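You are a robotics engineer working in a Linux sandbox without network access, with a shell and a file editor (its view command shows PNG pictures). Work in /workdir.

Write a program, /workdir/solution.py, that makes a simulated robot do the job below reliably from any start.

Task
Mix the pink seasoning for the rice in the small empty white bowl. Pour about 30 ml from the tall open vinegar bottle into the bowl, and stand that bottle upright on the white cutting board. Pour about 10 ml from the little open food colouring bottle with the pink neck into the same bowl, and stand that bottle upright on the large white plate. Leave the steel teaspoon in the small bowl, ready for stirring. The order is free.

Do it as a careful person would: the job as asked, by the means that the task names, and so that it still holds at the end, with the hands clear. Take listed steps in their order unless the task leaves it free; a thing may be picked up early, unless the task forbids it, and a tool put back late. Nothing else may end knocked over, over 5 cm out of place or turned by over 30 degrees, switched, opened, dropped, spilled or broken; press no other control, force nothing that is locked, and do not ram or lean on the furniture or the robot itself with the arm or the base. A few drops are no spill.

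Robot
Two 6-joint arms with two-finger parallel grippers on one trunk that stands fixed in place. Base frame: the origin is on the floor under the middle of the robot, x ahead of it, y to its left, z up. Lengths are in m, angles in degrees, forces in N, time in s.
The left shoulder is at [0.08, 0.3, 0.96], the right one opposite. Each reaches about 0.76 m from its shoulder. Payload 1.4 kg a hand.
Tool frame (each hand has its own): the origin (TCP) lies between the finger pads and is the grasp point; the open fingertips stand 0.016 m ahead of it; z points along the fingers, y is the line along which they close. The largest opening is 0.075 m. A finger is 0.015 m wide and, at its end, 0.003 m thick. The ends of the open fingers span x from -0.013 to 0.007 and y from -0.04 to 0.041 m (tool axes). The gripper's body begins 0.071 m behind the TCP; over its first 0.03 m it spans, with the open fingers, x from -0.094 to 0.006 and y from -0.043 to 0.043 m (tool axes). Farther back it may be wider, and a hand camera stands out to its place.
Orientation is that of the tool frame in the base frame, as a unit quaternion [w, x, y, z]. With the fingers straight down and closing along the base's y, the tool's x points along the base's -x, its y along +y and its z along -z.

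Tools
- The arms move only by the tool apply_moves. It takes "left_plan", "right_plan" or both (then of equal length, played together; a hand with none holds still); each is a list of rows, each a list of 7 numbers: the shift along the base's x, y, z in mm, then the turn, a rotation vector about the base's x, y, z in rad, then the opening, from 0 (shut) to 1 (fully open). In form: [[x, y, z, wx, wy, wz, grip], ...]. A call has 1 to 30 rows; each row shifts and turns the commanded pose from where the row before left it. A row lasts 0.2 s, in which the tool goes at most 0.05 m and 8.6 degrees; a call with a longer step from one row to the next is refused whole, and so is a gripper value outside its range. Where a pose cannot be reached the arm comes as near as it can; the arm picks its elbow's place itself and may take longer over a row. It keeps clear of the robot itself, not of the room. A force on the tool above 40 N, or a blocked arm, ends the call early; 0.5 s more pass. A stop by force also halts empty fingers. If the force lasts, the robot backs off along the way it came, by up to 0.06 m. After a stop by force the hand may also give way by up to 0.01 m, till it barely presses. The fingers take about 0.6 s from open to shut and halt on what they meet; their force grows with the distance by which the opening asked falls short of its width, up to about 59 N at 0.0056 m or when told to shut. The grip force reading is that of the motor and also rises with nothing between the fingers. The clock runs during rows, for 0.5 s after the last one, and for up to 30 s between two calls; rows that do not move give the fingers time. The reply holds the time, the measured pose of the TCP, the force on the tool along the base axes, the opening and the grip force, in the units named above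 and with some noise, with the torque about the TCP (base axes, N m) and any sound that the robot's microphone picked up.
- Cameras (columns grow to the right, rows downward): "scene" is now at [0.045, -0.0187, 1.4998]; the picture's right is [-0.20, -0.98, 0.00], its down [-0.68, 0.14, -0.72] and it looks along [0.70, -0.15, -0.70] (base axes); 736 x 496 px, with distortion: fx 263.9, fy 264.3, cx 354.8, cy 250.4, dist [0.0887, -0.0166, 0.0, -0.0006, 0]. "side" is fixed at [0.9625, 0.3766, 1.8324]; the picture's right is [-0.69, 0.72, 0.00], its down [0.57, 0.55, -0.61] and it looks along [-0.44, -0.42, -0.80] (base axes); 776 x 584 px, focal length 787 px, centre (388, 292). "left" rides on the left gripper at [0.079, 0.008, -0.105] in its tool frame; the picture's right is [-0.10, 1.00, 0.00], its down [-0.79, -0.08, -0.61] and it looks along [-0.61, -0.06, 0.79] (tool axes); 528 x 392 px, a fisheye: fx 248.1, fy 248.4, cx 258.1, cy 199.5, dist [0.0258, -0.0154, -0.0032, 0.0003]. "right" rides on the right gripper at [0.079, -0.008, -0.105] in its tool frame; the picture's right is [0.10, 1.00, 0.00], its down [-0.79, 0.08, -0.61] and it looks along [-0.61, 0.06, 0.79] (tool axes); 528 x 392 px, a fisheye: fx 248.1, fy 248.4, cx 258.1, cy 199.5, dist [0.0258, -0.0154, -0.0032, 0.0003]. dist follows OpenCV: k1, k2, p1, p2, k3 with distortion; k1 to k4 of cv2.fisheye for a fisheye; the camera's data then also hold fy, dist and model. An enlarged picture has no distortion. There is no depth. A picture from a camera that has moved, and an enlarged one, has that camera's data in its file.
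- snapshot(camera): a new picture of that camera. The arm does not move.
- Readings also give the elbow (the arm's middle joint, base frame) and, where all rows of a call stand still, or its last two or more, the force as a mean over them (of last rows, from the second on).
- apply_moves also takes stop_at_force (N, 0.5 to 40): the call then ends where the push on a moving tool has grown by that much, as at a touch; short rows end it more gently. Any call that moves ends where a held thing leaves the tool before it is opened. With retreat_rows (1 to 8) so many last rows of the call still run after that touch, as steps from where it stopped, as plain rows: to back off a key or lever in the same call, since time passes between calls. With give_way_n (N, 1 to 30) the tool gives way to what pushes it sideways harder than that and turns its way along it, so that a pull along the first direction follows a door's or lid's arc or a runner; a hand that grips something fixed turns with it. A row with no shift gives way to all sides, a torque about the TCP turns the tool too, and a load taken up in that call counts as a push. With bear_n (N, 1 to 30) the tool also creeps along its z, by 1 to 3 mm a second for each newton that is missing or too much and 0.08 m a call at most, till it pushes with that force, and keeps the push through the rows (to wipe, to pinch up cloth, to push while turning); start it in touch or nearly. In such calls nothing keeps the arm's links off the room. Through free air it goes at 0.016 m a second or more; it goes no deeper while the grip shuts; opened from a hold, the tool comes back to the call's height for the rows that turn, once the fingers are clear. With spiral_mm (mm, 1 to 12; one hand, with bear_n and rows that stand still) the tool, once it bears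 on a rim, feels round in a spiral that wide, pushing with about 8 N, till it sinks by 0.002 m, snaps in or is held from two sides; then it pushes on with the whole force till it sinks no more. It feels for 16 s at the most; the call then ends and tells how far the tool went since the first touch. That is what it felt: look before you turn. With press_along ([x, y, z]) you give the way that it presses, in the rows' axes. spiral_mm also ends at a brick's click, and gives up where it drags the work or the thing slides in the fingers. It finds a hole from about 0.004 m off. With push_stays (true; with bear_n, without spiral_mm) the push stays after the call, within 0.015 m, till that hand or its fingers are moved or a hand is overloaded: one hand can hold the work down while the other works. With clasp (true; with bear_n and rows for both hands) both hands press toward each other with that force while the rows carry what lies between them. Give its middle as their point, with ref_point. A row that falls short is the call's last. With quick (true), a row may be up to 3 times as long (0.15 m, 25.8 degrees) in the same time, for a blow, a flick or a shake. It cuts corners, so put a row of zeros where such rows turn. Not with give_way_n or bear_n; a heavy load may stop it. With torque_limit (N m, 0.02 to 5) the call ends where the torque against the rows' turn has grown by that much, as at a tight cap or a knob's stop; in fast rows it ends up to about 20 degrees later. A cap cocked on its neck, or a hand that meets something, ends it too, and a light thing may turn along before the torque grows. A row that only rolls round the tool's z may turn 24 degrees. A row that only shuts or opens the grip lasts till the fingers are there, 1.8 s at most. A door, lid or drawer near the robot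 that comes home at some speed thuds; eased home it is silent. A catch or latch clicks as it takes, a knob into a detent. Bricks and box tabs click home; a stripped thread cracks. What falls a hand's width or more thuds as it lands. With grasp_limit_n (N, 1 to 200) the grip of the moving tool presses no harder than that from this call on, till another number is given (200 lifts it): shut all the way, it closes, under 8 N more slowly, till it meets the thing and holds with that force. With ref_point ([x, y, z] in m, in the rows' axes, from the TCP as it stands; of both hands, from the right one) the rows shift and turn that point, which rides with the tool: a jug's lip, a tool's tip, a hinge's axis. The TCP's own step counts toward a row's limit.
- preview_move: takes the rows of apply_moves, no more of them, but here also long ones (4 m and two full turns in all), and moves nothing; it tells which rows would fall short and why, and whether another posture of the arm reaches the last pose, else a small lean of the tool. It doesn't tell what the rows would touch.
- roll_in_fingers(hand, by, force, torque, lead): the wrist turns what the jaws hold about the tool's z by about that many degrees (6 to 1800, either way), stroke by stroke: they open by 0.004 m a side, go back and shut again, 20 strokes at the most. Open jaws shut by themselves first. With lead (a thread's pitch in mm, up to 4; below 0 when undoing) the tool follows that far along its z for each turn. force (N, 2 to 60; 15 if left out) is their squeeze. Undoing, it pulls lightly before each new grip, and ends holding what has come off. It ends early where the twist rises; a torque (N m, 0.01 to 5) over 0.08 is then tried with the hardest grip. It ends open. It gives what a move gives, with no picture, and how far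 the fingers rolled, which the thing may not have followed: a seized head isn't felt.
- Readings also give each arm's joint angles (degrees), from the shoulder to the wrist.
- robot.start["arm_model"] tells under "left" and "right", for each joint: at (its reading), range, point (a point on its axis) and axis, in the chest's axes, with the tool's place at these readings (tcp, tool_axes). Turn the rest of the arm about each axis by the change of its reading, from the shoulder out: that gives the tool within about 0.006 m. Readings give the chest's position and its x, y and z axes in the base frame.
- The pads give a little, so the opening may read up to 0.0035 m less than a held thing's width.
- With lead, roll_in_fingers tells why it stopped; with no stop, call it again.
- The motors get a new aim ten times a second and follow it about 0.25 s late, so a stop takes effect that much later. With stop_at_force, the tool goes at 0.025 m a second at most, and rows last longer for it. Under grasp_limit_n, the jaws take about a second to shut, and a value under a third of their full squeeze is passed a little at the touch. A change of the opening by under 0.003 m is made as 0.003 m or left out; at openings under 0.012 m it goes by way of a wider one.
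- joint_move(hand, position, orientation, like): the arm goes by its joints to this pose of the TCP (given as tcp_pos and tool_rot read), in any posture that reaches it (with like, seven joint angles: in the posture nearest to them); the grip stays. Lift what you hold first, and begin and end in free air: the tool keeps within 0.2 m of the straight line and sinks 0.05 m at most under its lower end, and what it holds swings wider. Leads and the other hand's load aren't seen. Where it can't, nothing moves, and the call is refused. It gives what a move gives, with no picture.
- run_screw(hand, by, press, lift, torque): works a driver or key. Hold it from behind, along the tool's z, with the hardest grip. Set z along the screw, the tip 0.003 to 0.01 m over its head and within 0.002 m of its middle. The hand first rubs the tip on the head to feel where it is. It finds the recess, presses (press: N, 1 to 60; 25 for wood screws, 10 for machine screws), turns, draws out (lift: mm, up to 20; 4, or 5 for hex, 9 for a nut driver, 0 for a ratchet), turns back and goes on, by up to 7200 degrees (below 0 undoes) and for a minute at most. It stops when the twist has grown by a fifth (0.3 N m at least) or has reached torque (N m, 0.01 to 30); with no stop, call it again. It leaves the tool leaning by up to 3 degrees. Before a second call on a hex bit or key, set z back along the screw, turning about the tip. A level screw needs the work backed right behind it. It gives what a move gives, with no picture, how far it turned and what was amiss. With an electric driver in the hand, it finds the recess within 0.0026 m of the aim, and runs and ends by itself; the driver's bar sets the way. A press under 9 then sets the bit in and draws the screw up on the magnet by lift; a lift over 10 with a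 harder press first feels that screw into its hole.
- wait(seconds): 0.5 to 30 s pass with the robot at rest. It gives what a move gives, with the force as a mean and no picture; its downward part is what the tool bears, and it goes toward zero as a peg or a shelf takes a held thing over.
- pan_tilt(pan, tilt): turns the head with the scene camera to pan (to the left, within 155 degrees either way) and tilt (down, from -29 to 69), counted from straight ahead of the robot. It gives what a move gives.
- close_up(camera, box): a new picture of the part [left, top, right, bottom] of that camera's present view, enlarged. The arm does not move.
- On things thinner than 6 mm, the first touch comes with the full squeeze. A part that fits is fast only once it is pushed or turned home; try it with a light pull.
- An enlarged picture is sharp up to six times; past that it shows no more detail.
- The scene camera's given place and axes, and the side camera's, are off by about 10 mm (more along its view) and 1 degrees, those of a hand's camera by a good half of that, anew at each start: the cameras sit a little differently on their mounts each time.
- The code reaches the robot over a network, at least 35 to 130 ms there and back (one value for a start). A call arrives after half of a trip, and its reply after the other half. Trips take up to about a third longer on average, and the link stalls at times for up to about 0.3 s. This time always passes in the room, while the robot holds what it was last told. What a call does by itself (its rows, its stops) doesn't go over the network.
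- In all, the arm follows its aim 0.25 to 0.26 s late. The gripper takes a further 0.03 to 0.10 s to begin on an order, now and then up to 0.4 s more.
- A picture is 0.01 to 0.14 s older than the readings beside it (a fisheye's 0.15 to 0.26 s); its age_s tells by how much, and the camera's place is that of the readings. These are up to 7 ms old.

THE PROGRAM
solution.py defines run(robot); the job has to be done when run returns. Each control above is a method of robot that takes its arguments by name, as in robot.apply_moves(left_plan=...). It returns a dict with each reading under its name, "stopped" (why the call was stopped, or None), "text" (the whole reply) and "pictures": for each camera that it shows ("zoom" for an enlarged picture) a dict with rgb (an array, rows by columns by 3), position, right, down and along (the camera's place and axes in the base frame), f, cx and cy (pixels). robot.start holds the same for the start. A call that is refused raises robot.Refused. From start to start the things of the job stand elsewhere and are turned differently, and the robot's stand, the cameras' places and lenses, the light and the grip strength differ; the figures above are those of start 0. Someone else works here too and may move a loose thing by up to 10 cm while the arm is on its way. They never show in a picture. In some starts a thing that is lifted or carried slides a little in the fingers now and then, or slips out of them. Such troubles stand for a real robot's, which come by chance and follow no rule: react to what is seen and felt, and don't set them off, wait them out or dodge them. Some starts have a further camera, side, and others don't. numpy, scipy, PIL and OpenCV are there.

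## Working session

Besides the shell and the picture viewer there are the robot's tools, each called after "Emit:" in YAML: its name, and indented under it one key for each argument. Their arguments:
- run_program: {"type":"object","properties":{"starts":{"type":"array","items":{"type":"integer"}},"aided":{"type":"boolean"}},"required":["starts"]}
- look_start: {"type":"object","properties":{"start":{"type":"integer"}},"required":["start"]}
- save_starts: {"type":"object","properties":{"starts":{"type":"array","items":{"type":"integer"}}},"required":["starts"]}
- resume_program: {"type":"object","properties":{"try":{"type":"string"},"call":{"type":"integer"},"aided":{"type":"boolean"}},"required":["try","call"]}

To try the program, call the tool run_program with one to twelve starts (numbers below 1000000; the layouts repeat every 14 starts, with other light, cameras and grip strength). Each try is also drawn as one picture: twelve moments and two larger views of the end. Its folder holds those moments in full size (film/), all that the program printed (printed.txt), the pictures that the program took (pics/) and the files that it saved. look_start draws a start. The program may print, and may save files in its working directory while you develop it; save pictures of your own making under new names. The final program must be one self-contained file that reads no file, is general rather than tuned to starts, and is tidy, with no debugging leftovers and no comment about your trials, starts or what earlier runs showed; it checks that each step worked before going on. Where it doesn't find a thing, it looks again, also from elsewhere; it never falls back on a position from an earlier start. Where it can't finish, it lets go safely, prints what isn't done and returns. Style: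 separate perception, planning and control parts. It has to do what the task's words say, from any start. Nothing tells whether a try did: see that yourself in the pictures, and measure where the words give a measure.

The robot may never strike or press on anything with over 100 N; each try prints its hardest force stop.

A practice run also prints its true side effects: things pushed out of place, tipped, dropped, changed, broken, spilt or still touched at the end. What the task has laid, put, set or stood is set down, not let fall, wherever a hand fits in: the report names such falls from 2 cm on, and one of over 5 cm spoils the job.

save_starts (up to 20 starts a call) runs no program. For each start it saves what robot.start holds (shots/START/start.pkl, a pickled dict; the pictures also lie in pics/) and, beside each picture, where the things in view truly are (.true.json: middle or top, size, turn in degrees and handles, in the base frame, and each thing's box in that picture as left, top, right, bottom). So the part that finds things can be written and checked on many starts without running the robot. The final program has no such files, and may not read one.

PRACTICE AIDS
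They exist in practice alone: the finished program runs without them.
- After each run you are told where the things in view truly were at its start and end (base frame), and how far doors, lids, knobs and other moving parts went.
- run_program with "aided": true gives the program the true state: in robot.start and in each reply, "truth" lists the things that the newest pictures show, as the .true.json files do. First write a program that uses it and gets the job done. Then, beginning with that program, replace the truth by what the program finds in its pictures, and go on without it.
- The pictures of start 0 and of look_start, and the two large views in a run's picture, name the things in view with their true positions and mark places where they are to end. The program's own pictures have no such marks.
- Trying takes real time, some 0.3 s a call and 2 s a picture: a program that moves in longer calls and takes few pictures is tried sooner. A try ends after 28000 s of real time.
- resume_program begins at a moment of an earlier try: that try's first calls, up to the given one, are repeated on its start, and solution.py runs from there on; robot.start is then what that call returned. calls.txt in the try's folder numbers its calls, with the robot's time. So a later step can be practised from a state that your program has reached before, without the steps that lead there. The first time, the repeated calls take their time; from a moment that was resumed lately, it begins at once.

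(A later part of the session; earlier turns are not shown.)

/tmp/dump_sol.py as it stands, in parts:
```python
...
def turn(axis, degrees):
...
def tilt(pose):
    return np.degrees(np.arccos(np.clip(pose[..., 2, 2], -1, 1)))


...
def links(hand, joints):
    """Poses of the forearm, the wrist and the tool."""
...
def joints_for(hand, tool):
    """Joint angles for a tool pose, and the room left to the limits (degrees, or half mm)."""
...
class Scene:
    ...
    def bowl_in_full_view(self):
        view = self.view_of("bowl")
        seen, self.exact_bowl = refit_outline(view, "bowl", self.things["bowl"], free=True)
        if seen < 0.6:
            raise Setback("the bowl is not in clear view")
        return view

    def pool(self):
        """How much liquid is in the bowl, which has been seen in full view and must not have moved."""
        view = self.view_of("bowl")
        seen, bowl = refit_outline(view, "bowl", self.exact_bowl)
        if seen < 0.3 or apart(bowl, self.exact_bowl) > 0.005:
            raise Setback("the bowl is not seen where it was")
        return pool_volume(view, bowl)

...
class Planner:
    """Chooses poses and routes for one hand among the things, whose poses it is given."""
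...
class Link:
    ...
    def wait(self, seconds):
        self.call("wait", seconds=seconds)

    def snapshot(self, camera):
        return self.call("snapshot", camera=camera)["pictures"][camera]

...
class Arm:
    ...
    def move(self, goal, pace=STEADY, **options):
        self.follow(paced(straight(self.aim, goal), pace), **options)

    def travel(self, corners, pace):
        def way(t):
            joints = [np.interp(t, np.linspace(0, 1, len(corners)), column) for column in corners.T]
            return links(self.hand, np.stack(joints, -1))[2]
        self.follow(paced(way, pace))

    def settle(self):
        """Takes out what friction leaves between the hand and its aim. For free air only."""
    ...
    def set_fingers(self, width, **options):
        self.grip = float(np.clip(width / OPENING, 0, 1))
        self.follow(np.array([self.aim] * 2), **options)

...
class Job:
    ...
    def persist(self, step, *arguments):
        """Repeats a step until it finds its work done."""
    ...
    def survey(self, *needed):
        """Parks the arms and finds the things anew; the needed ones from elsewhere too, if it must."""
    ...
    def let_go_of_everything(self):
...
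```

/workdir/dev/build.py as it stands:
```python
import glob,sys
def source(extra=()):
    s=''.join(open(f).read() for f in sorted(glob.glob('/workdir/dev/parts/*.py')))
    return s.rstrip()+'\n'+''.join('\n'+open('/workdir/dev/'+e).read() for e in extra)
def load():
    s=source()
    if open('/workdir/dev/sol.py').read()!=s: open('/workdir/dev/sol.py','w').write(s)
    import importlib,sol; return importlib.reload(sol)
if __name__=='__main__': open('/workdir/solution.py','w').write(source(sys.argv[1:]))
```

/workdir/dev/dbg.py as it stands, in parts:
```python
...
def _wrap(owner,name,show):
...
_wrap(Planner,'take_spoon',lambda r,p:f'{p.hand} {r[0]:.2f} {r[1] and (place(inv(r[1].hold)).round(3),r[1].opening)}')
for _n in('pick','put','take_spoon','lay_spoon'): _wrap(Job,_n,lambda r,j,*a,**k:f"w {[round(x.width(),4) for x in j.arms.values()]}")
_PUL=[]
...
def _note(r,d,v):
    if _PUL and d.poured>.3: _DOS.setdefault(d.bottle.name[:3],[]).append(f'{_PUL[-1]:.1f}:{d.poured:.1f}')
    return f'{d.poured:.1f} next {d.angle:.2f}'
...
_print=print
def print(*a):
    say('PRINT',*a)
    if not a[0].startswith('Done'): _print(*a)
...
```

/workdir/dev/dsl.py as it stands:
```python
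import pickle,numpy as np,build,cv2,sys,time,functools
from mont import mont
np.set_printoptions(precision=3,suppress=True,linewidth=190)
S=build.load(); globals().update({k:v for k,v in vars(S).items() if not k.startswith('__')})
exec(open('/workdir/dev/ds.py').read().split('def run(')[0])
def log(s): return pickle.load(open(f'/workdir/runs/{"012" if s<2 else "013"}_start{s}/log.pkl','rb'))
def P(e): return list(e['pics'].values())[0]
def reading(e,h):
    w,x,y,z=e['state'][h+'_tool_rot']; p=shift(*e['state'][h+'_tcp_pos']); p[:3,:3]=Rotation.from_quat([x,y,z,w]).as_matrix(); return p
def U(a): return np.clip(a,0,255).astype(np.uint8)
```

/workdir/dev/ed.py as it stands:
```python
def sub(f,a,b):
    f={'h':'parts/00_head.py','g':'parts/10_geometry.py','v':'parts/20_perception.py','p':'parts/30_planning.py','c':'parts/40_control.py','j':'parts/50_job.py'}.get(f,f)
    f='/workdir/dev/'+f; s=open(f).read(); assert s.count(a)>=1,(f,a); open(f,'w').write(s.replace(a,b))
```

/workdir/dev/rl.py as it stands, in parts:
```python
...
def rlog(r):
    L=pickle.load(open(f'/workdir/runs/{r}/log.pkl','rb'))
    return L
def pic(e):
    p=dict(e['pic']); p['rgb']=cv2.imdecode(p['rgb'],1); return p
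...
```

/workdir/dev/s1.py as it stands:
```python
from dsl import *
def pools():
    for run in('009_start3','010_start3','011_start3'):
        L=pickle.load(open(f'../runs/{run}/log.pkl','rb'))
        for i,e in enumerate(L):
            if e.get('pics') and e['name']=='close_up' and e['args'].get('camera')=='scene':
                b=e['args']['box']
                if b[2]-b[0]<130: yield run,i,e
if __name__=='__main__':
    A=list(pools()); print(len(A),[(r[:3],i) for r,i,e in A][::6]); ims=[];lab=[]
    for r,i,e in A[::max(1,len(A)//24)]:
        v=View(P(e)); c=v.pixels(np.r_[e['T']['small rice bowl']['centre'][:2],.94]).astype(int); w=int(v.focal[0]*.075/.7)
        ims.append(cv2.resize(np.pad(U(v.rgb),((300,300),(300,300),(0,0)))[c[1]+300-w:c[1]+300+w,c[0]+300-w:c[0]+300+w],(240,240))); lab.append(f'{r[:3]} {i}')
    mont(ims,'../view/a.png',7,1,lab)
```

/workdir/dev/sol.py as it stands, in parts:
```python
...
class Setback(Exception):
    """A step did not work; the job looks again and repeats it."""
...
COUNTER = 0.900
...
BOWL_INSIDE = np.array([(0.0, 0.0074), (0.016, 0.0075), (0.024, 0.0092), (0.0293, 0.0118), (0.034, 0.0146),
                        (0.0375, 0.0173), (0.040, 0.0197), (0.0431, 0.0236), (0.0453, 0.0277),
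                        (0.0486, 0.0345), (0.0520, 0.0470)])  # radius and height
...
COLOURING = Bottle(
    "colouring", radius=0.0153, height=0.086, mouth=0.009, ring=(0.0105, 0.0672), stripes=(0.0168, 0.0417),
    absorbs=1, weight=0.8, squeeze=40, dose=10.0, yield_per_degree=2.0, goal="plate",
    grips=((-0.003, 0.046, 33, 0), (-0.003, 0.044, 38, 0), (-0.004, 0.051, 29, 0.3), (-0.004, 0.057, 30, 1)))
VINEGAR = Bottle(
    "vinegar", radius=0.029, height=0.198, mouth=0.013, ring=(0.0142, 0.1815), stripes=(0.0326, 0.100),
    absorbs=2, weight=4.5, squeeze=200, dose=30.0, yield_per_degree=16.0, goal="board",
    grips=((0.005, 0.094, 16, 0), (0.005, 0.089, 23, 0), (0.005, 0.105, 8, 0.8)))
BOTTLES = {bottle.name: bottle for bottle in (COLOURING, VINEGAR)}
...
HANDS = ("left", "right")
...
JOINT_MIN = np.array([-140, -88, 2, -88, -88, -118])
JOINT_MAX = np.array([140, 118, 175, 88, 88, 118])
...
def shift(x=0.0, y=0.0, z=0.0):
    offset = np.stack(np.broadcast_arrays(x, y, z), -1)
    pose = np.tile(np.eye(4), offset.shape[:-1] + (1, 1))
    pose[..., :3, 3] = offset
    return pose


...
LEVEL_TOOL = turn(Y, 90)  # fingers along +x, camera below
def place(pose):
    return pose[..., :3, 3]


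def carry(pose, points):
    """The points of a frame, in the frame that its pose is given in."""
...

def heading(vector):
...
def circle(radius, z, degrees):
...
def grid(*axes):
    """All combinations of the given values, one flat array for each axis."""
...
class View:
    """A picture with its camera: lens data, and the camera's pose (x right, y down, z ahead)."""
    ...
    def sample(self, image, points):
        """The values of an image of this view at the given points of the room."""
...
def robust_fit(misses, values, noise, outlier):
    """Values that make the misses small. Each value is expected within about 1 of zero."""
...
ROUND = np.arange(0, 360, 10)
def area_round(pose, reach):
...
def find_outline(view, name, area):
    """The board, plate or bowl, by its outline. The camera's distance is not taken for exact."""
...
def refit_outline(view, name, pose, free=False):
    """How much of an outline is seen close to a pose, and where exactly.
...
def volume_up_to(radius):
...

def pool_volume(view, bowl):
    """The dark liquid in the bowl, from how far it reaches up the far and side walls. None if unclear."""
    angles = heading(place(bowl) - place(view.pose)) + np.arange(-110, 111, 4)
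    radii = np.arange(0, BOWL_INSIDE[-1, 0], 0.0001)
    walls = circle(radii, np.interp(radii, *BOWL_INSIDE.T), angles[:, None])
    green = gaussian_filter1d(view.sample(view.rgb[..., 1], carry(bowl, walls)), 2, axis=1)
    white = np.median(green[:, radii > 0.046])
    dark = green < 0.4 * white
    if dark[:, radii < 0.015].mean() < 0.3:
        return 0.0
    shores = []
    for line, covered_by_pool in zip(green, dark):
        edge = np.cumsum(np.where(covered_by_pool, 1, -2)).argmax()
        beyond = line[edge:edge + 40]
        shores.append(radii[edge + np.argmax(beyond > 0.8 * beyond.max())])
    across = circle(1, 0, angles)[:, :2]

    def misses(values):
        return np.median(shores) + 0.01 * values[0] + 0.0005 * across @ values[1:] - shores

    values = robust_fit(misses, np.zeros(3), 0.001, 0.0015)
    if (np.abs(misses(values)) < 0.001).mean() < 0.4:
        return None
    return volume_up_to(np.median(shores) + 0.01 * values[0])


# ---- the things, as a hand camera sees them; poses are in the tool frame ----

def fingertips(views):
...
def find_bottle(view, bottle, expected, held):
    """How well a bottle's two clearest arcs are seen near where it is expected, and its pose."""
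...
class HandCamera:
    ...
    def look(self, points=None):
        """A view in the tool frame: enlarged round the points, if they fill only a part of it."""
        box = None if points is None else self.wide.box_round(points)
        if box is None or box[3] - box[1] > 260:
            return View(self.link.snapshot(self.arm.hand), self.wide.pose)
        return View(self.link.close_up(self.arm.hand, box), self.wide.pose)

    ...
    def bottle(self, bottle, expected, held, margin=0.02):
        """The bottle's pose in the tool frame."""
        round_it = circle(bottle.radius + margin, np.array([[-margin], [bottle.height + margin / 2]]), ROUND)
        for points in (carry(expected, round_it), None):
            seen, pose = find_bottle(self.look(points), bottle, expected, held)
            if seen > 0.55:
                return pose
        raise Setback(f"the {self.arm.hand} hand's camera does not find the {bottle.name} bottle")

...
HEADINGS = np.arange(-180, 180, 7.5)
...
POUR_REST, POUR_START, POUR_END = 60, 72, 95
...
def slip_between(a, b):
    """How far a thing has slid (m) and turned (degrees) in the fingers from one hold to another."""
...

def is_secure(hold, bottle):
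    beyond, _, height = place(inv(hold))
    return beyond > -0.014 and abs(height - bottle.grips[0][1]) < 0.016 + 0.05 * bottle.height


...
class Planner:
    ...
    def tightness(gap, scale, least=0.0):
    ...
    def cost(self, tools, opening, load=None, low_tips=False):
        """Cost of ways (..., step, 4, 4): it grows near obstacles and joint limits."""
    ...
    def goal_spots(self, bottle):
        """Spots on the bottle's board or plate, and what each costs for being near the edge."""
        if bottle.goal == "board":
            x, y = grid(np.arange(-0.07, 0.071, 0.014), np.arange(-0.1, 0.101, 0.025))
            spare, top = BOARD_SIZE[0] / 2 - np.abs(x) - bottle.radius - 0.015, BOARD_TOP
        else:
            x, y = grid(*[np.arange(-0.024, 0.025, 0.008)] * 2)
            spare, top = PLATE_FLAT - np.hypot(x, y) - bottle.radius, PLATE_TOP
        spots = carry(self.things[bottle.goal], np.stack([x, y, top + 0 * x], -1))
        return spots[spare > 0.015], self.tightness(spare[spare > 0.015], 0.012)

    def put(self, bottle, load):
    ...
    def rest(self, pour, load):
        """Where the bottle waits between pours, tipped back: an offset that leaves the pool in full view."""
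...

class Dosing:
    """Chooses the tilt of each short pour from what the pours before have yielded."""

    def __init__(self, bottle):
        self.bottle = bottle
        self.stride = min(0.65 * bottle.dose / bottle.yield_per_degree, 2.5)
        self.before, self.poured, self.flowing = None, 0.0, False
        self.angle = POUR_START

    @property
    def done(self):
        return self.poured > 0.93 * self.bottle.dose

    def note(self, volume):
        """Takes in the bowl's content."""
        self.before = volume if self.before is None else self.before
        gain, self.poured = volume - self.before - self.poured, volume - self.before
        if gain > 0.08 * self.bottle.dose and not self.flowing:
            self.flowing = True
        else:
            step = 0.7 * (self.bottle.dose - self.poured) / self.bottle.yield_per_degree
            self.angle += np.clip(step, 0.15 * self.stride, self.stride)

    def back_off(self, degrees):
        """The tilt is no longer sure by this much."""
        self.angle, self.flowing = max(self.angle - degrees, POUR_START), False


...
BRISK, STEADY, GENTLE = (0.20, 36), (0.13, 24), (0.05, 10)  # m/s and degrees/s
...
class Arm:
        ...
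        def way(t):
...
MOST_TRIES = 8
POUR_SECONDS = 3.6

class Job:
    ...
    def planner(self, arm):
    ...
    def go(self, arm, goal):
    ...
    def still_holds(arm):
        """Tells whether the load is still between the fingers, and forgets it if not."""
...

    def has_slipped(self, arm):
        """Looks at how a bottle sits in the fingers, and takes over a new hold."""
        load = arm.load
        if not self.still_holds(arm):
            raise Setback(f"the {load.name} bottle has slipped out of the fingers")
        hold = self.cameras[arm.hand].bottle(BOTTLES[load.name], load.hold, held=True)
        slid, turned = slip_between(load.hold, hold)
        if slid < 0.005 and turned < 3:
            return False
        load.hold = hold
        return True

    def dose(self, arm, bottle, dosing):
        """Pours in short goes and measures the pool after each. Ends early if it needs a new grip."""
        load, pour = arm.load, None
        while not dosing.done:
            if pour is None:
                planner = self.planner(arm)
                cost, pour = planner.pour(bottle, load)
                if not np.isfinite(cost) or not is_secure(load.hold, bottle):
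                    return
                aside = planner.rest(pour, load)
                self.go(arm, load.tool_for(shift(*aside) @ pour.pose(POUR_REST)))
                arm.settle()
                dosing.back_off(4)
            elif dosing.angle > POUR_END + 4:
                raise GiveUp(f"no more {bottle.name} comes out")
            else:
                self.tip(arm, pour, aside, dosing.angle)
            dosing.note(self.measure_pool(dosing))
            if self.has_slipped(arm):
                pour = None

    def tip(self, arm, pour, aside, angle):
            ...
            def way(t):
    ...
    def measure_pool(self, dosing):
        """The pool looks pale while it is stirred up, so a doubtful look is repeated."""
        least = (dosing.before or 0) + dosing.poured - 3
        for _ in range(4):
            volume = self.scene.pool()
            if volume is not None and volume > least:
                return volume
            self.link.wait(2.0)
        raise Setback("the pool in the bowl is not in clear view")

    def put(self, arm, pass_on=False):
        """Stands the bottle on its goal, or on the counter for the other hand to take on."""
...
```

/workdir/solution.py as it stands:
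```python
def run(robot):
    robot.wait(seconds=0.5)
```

View /workdir/view/a.png

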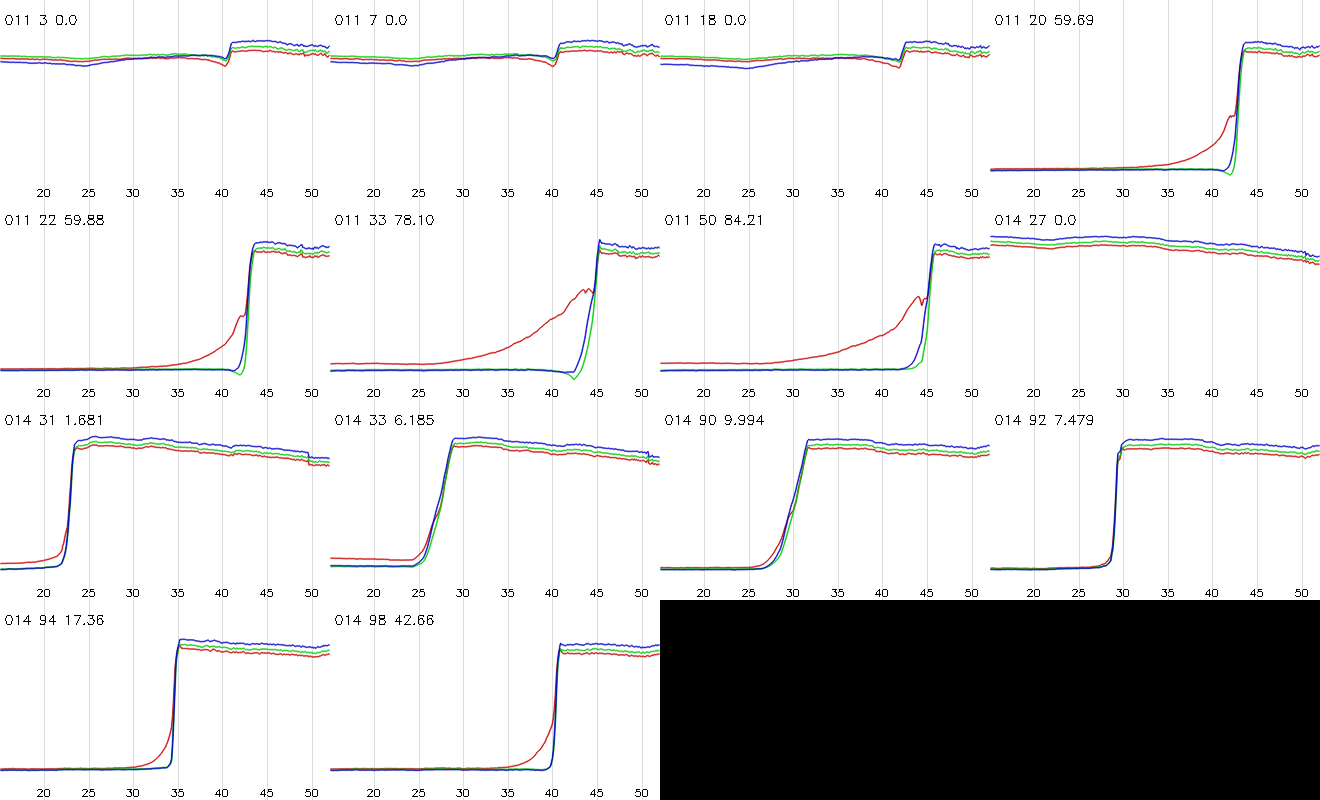

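```bash
cd /workdir/dev; cp sol.py sol_014.py; python3 - <<'E'
from ed import sub
s=open('parts/20_perception.py').read()
a=s.index('def pool_volume'); b=s.index('# ---- the things, as a hand camera sees them')
s=s[:a]+'''def pool_volume(view, bowl):
    """The liquid in the bowl, from how far it reaches up the far and side walls. None if unclear."""
    angles = heading(place(bowl) - place(view.pose)) + np.arange(-110, 111, 4)
    radii = np.arange(0.01, BOWL_INSIDE[-1, 0], 0.0001)
    walls = circle(radii, np.interp(radii, *BOWL_INSIDE.T), angles[:, None])
    green = gaussian_filter1d(view.sample(view.rgb[..., 1], carry(bowl, walls)), 2, axis=1)
    profile = np.median(green, 0)
    rise = (profile[15:] - profile[:-15]) / np.percentile(profile, 90)
    if rise.max() < 0.06:
        return 0.0
    near = np.abs(radii - radii[rise.argmax() + 7]) < 0.004
    shores = []
    for line in green[:, near]:
        steepest = (line[10:] - line[:-10]).argmax() + 5
        wet, dry = line[:steepest].min(), line[steepest:steepest + 30].max()
        shores.append(radii[near][steepest + np.argmax(line[steepest:] > 0.2 * wet + 0.8 * dry)])
    across = circle(1, 0, angles)[:, :2]

    def misses(values):
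        return np.median(shores) + 0.01 * values[0] + 0.0005 * across @ values[1:] - shores

    values = robust_fit(misses, np.zeros(3), 0.001, 0.0015)
    if (np.abs(misses(values)) < 0.001).mean() < 0.4:
        return None
    return volume_up_to(np.median(shores) + 0.01 * values[0])


'''+s[b:]
open('parts/20_perception.py','w').write(s)
sub('v','''        round_it = circle(bottle.radius + margin, np.array([[-margin], [bottle.height + margin / 2]]), ROUND)
        for points in (carry(expected, round_it), None):
            seen, pose = find_bottle(self.look(points), bottle, expected, held)
''','''        for extra in (margin, margin + 0.018):
            side = bottle.radius + extra
            frame = place(shift(0, *grid((-side, side), (bottle.stripes[0] - extra, bottle.ring[1] + extra))))
            seen, pose = find_bottle(self.look(carry(expected, frame)), bottle, expected, held)
''')
sub('v','box[3] - box[1] > 260','box[3] - box[1] > 290')
sub('p','''        return spots[spare > 0.015], self.tightness(spare[spare > 0.015], 0.012)
''','''        cost = self.tightness(spare, 0.012, least=0.015) + (np.hypot(x, y) / 0.12) ** 2
        return spots[np.isfinite(cost)], cost[np.isfinite(cost)]
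''')
sub('p','what each costs for being near the edge','what each costs for being off the middle')
s=open('parts/30_planning.py').read()
a=s.index('class Dosing')
s=s[:a]+'''class Dosing:
    """Chooses the tilt of each short pour from what the pour before has yielded."""
    DRAINED = 0.6  # the part of the liquid above the lip that runs out in one go

    def __init__(self, bottle):
        self.bottle = bottle
        self.before, self.poured = None, 0.0
        self.angle = POUR_START

    @property
    def done(self):
        return self.poured > 0.93 * self.bottle.dose

    def note(self, volume):
        """Takes in the bowl's content."""
        self.before = volume if self.before is None else self.before
        gain, self.poured = max(volume - self.before - self.poured, 0), volume - self.before
        wanted = min(0.7 * (self.bottle.dose - self.poured), 0.35 * self.bottle.dose)
        self.angle += (gain + (wanted - gain) / self.DRAINED) / self.bottle.yield_per_degree

    def back_off(self, degrees):
        """The tilt is no longer sure by this much."""
        self.angle = max(self.angle - degrees, POUR_START)


'''
open('parts/30_planning.py','w').write(s)
sub('h','yield_per_degree=16.0','yield_per_degree=19.0')
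sub('j','POUR_SECONDS = 3.6','POUR_SECONDS = 1.5')
sub('j','''    def has_slipped(self, arm):
        """Looks at how a bottle sits in the fingers, and takes over a new hold."""
        load = arm.load
        if not self.still_holds(arm):
            raise Setback(f"the {load.name} bottle has slipped out of the fingers")
        hold = self.cameras[arm.hand].bottle(BOTTLES[load.name], load.hold, held=True)
        slid, turned = slip_between(load.hold, hold)
        if slid < 0.005 and turned < 3:
            return False
        load.hold = hold
        return True
''','''    def check_hold(self, arm):
        """Looks at how a bottle sits in the fingers. Takes over a new hold, and gives how far it has turned."""
        load = arm.load
        if not self.still_holds(arm):
            raise Setback(f"the {load.name} bottle has slipped out of the fingers")
        hold = self.cameras[arm.hand].bottle(BOTTLES[load.name], load.hold, held=True)
        slid, turned = slip_between(load.hold, hold)
        if slid < 0.003 and turned < 1:
            return 0.0
        load.hold = hold
        return turned
''')
sub('j','''                aside = planner.rest(pour, load)
''','''                aside, planned = planner.rest(pour, load), load.hold
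''')
sub('j','''            if self.has_slipped(arm):
                pour = None
''','''            dosing.back_off(min(self.check_hold(arm), 2))
            if has_slipped(planned, load.hold):
                pour = None
''')
sub('j','''        if self.has_slipped(arm):
            return self.put(arm, pass_on)
''','''        planned = load.hold
        self.check_hold(arm)
        if has_slipped(planned, load.hold):
            return self.put(arm, pass_on)
''')
sub('j','            self.has_slipped(arm)\n','            self.check_hold(arm)\n')
sub('p','''def is_secure(''','''def has_slipped(planned, hold):
    """Tells whether a hold has changed so much that what was planned for it is void."""
    slid, turned = slip_between(planned, hold)
    return slid > 0.006 or turned > 4


def is_secure(''')
E
cat > a9.py <<'E'
from a8 import *
import sol_014
C=[]
for r,i,e in pools():
    v=View(P(e)); b=shift(*e['T']['small rice bowl']['centre'][:2],COUNTER)
    if i%3: continue
    b=find_outline(v,'bowl',area_round(b,.03))[1]; q,b=refit_outline(v,'bowl',b,True)
    if q>.5: C.append((f'{r[1:3]}.{i}',v,b))
L=rlog('014_start3'); C+=[(f'14.{i}',View(pic(L[i])),L[i]['bowl']) for i in(15,27,29,31,33,35,37,39,41,56,90,92,94,96,98)]
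f=lambda x:'None' if x is None else f'{x:.1f}'
print(' | '.join(f'{n} {f(sol_014.pool_volume(v,b))} {f(pool_volume(v,b))}' for n,v,b in C))
E
python3 a9.py
```

```text
09.33 0.0 0.0 | 09.36 0.0 0.0 | 09.48 0.0 0.0 | 09.51 0.0 0.0 | 09.63 0.0 0.0 | 09.66 0.0 0.0 | 09.78 0.0 0.0 | 09.81 0.0 0.0 | 09.93 0.0 0.0 | 10.30 7.7 7.9 | 10.42 7.6 7.8 | 10.48 7.7 7.9 | 10.54 7.7 7.9 | 10.66 7.8 8.0 | 10.72 7.7 7.9 | 10.78 7.9 8.0 | 10.90 7.8 8.0 | 10.96 7.8 8.0 | 10.102 7.7 7.9 | 10.114 7.8 8.0 | 10.120 7.7 7.9 | 10.126 7.7 7.9 | 10.153 7.3 7.3 | 11.3 0.0 45.4 | 11.12 0.0 50.0 | 11.18 0.0 54.2 | 11.27 69.9 70.1 | 11.33 78.1 78.7 | 11.42 81.7 82.7 | 11.48 90.5 90.6 | 11.57 95.3 95.9 | 11.63 94.6 94.8 | 11.72 103.5 103.4 | 11.78 102.5 102.5 | 11.87 114.1 114.9 | 11.93 125.0 125.6 | 11.102 130.4 130.9 | 11.108 139.5 141.9 | 11.114 131.2 130.8 | 11.120 133.2 133.5 | 14.15 0.0 0.0 | 14.27 0.0 0.0 | 14.29 0.0 0.0 | 14.31 1.7 1.7 | 14.33 6.2 6.3 | 14.35 6.4 6.5 | 14.37 7.4 7.5 | 14.39 9.0 9.2 | 14.41 9.9 10.1 | 14.56 10.0 10.1 | 14.90 10.0 10.1 | 14.92 7.5 7.5 | 14.94 17.4 17.3 | 14.96 19.7 19.8 | 14.98 42.7 42.8
```

```bash
cd /workdir/dev; python3 - <<'E'
from ed import sub
sub('j','''        """The pool looks pale while it is stirred up, so a doubtful look is repeated."""
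        least = (dosing.before or 0) + dosing.poured - 3
''','''        """The bowl's content; a doubtful look is repeated."""
        least = 0.7 * ((dosing.before or 0) + dosing.poured) - 3
''')
s=open('dbg.py').read()
s=s.replace("for _n in('pick'","_wrap(Job,'check_hold',lambda r,*a:f'{r:.1f}' if r else None)\nfor _n in('pick'").replace("d.poured>.3","abs(d.poured)>.3")
open('dbg.py','w').write(s)
E
cat > dump.py <<'E'
import os
def dump_plan(things,b):
    best=(np.inf,None)
    for hand in HANDS:
        pl=Planner(hand,{k:v for k,v in things.items() if k!='bowl'},np.zeros(3))
        hd,side,pitch=grid(HEADINGS,(-1,1),(55,70,85))
        g=shift(*b)@turn(Z,hd)@shift(0,side*.0545,.046)@turn(X,-side*12)@turn(Y,pitch)@LEVEL_TOOL
        c=pl.cost(shift(z=np.array([0,.06,.12,.18]))@g[:,None],.04)
        for k in np.argsort(c)[:6]:
            if not np.isfinite(c[k]): continue
            hold=inv(g[k])@shift(*b); q0=joints_for(hand,shift(z=.18)@g[k])[0]
            rng=np.random.default_rng(0); q=q0+rng.uniform(-1,1,(4000,6))*[10,15,15,110,60,130]
            T=links(hand,q)[2]; B=T@hold; ok=((q>JOINT_MIN+8)&(q<JOINT_MAX-8)).all(1)&(tilt(B)>105)&(place(B@shift(z=.04))[:,2]>1.06)&(place(B)[:,2]<1.25)&(place(B)[:,0]>.38)&(place(B)[:,0]<.7)&(abs(place(B)[:,1])<.35)
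            if not ok.any(): continue
            q=q[ok]; way=links(hand,q0+(q-q0)[:,None]*np.linspace(0,1,6)[:,None])[2]
            cc=c[k]+pl.cost(way,.01)+np.abs(q-q0).sum(1)/100+2*(place(way@hold@shift(z=.04))[...,2].min(1)<1.04)
            if cc.min()<best[0]: best=cc.min(),(hand,g[k],q0,q[cc.argmin()])
    return best
def dump(j):
    j.survey(); j.link.wait(3); j.scene.bowl_in_full_view(); _print('final pool',j.scene.pool())
    b=np.array(_T['small rice bowl']['centre']); b[2]=COUNTER
    c,(hand,g,q0,q1)=dump_plan(j.scene.things,b); a=j.arms[hand]
    a.set_fingers(.045,grasp_limit_n=200); j.go(a,shift(z=.06)@g); a.settle(); a.move(g,GENTLE)
    a.set_fingers(0); j.link.wait(1)
    a.move(shift(z=.18)@g,GENTLE,weight=1.5)
    try: a.travel(np.array([q0,q1]),STEADY)
    except Setback as e: _print(e)
    j.link.wait(10); j.link.snapshot('scene'); j.link.snapshot(hand); _print('bowl tilt',_T['small rice bowl']['tilt'])
def _run(j):
    only=os.urandom(1)[0]<70
    try:
        j.persist(j.get_ready)
        for bottle in (COLOURING,VINEGAR)[:1 if only else 2]: j.persist(j.serve,bottle)
    except GiveUp as e: _print('giveup',e); j.let_go_of_everything()
    dump(j)
Job.run=_run
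E
python3 build.py dbg.py dump.py; cat > a10.py <<'E'
from dsl import *
import importlib.util
sp=importlib.util.spec_from_file_location('x','/workdir/solution.py'); x=importlib.util.module_from_spec(sp); sys.modules['x']=x; sp.loader.exec_module(x)
for s in range(14):
    T=log(s)[8]['T']; th={'board':shift(*T['white board']['centre'][:2],.9),'colouring':shift(*T['serving plate']['centre'][:2],.9),'plate':shift(*T['serving plate']['centre'][:2],.9),'vinegar':shift(.7,T['white board']['centre'][1],.91)}
    c,r=x.dump_plan(th,np.r_[T['small rice bowl']['centre'][:2],.9]); print(s,round(c,2),r and r[0],end='; ')
E
python3 a10.py
```

```text
Traceback (most recent call last):
  File "/workdir/dev/a10.py", line 5, in <module>
    T=log(s)[8]['T']; th={'board':shift(*T['white board']['centre'][:2],.9),'colouring':shift(*T['serving plate']['centre'][:2],.9),'plate':shift(*T['serving plate']['centre'][:2],.9),'vinegar':shift(.7,T['white board']['centre'][1],.91)}
                                         ~^^^^^^^^^^^^^^^
KeyError: 'white board'
```

```bash
cd /workdir/dev; sed -i "s/T=log(s)\[8\]\['T'\];/T={}; [T.update(e['T']) for e in log(s)[::-1]]; T.setdefault('white board',{'centre':[.77,0]});/" a10.py; python3 a10.py
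```

```text
0 inf None; 1 inf None; 2 inf None; 3 6.06 right; 4 inf None; 5 inf None; 6 inf None; 7 inf None; 8 inf None; 9 inf None; 10 inf None; 11 inf None; 12 inf None; 13 inf None; 
```

```bash
cd /workdir/dev; sed -i 's/(55,70,85))/(35,45,55,70))/; s/np.array(\[0,.06,.12,.18\])/np.array([0,.04,.09])/; s/shift(z=.18)/shift(z=.09)/g; s/\[10,15,15,110,60,130\]/[10,25,25,110,70,130]/; s/(4000,6)/(8000,6)/; s/\.min(1)<1.04/.min(1)<1.0/' dump.py; python3 build.py dbg.py dump.py; python3 a10.py
```

```text
0 1.92 left; 1 2.03 right; 2 1.87 right; 3 2.03 right; 4 1.85 right; 5 1.84 left; 6 1.87 left; 7 2.01 right; 8 1.87 left; 9 1.84 left; 10 1.85 right; 11 1.85 left; 12 1.92 right; 13 1.94 left; 
```

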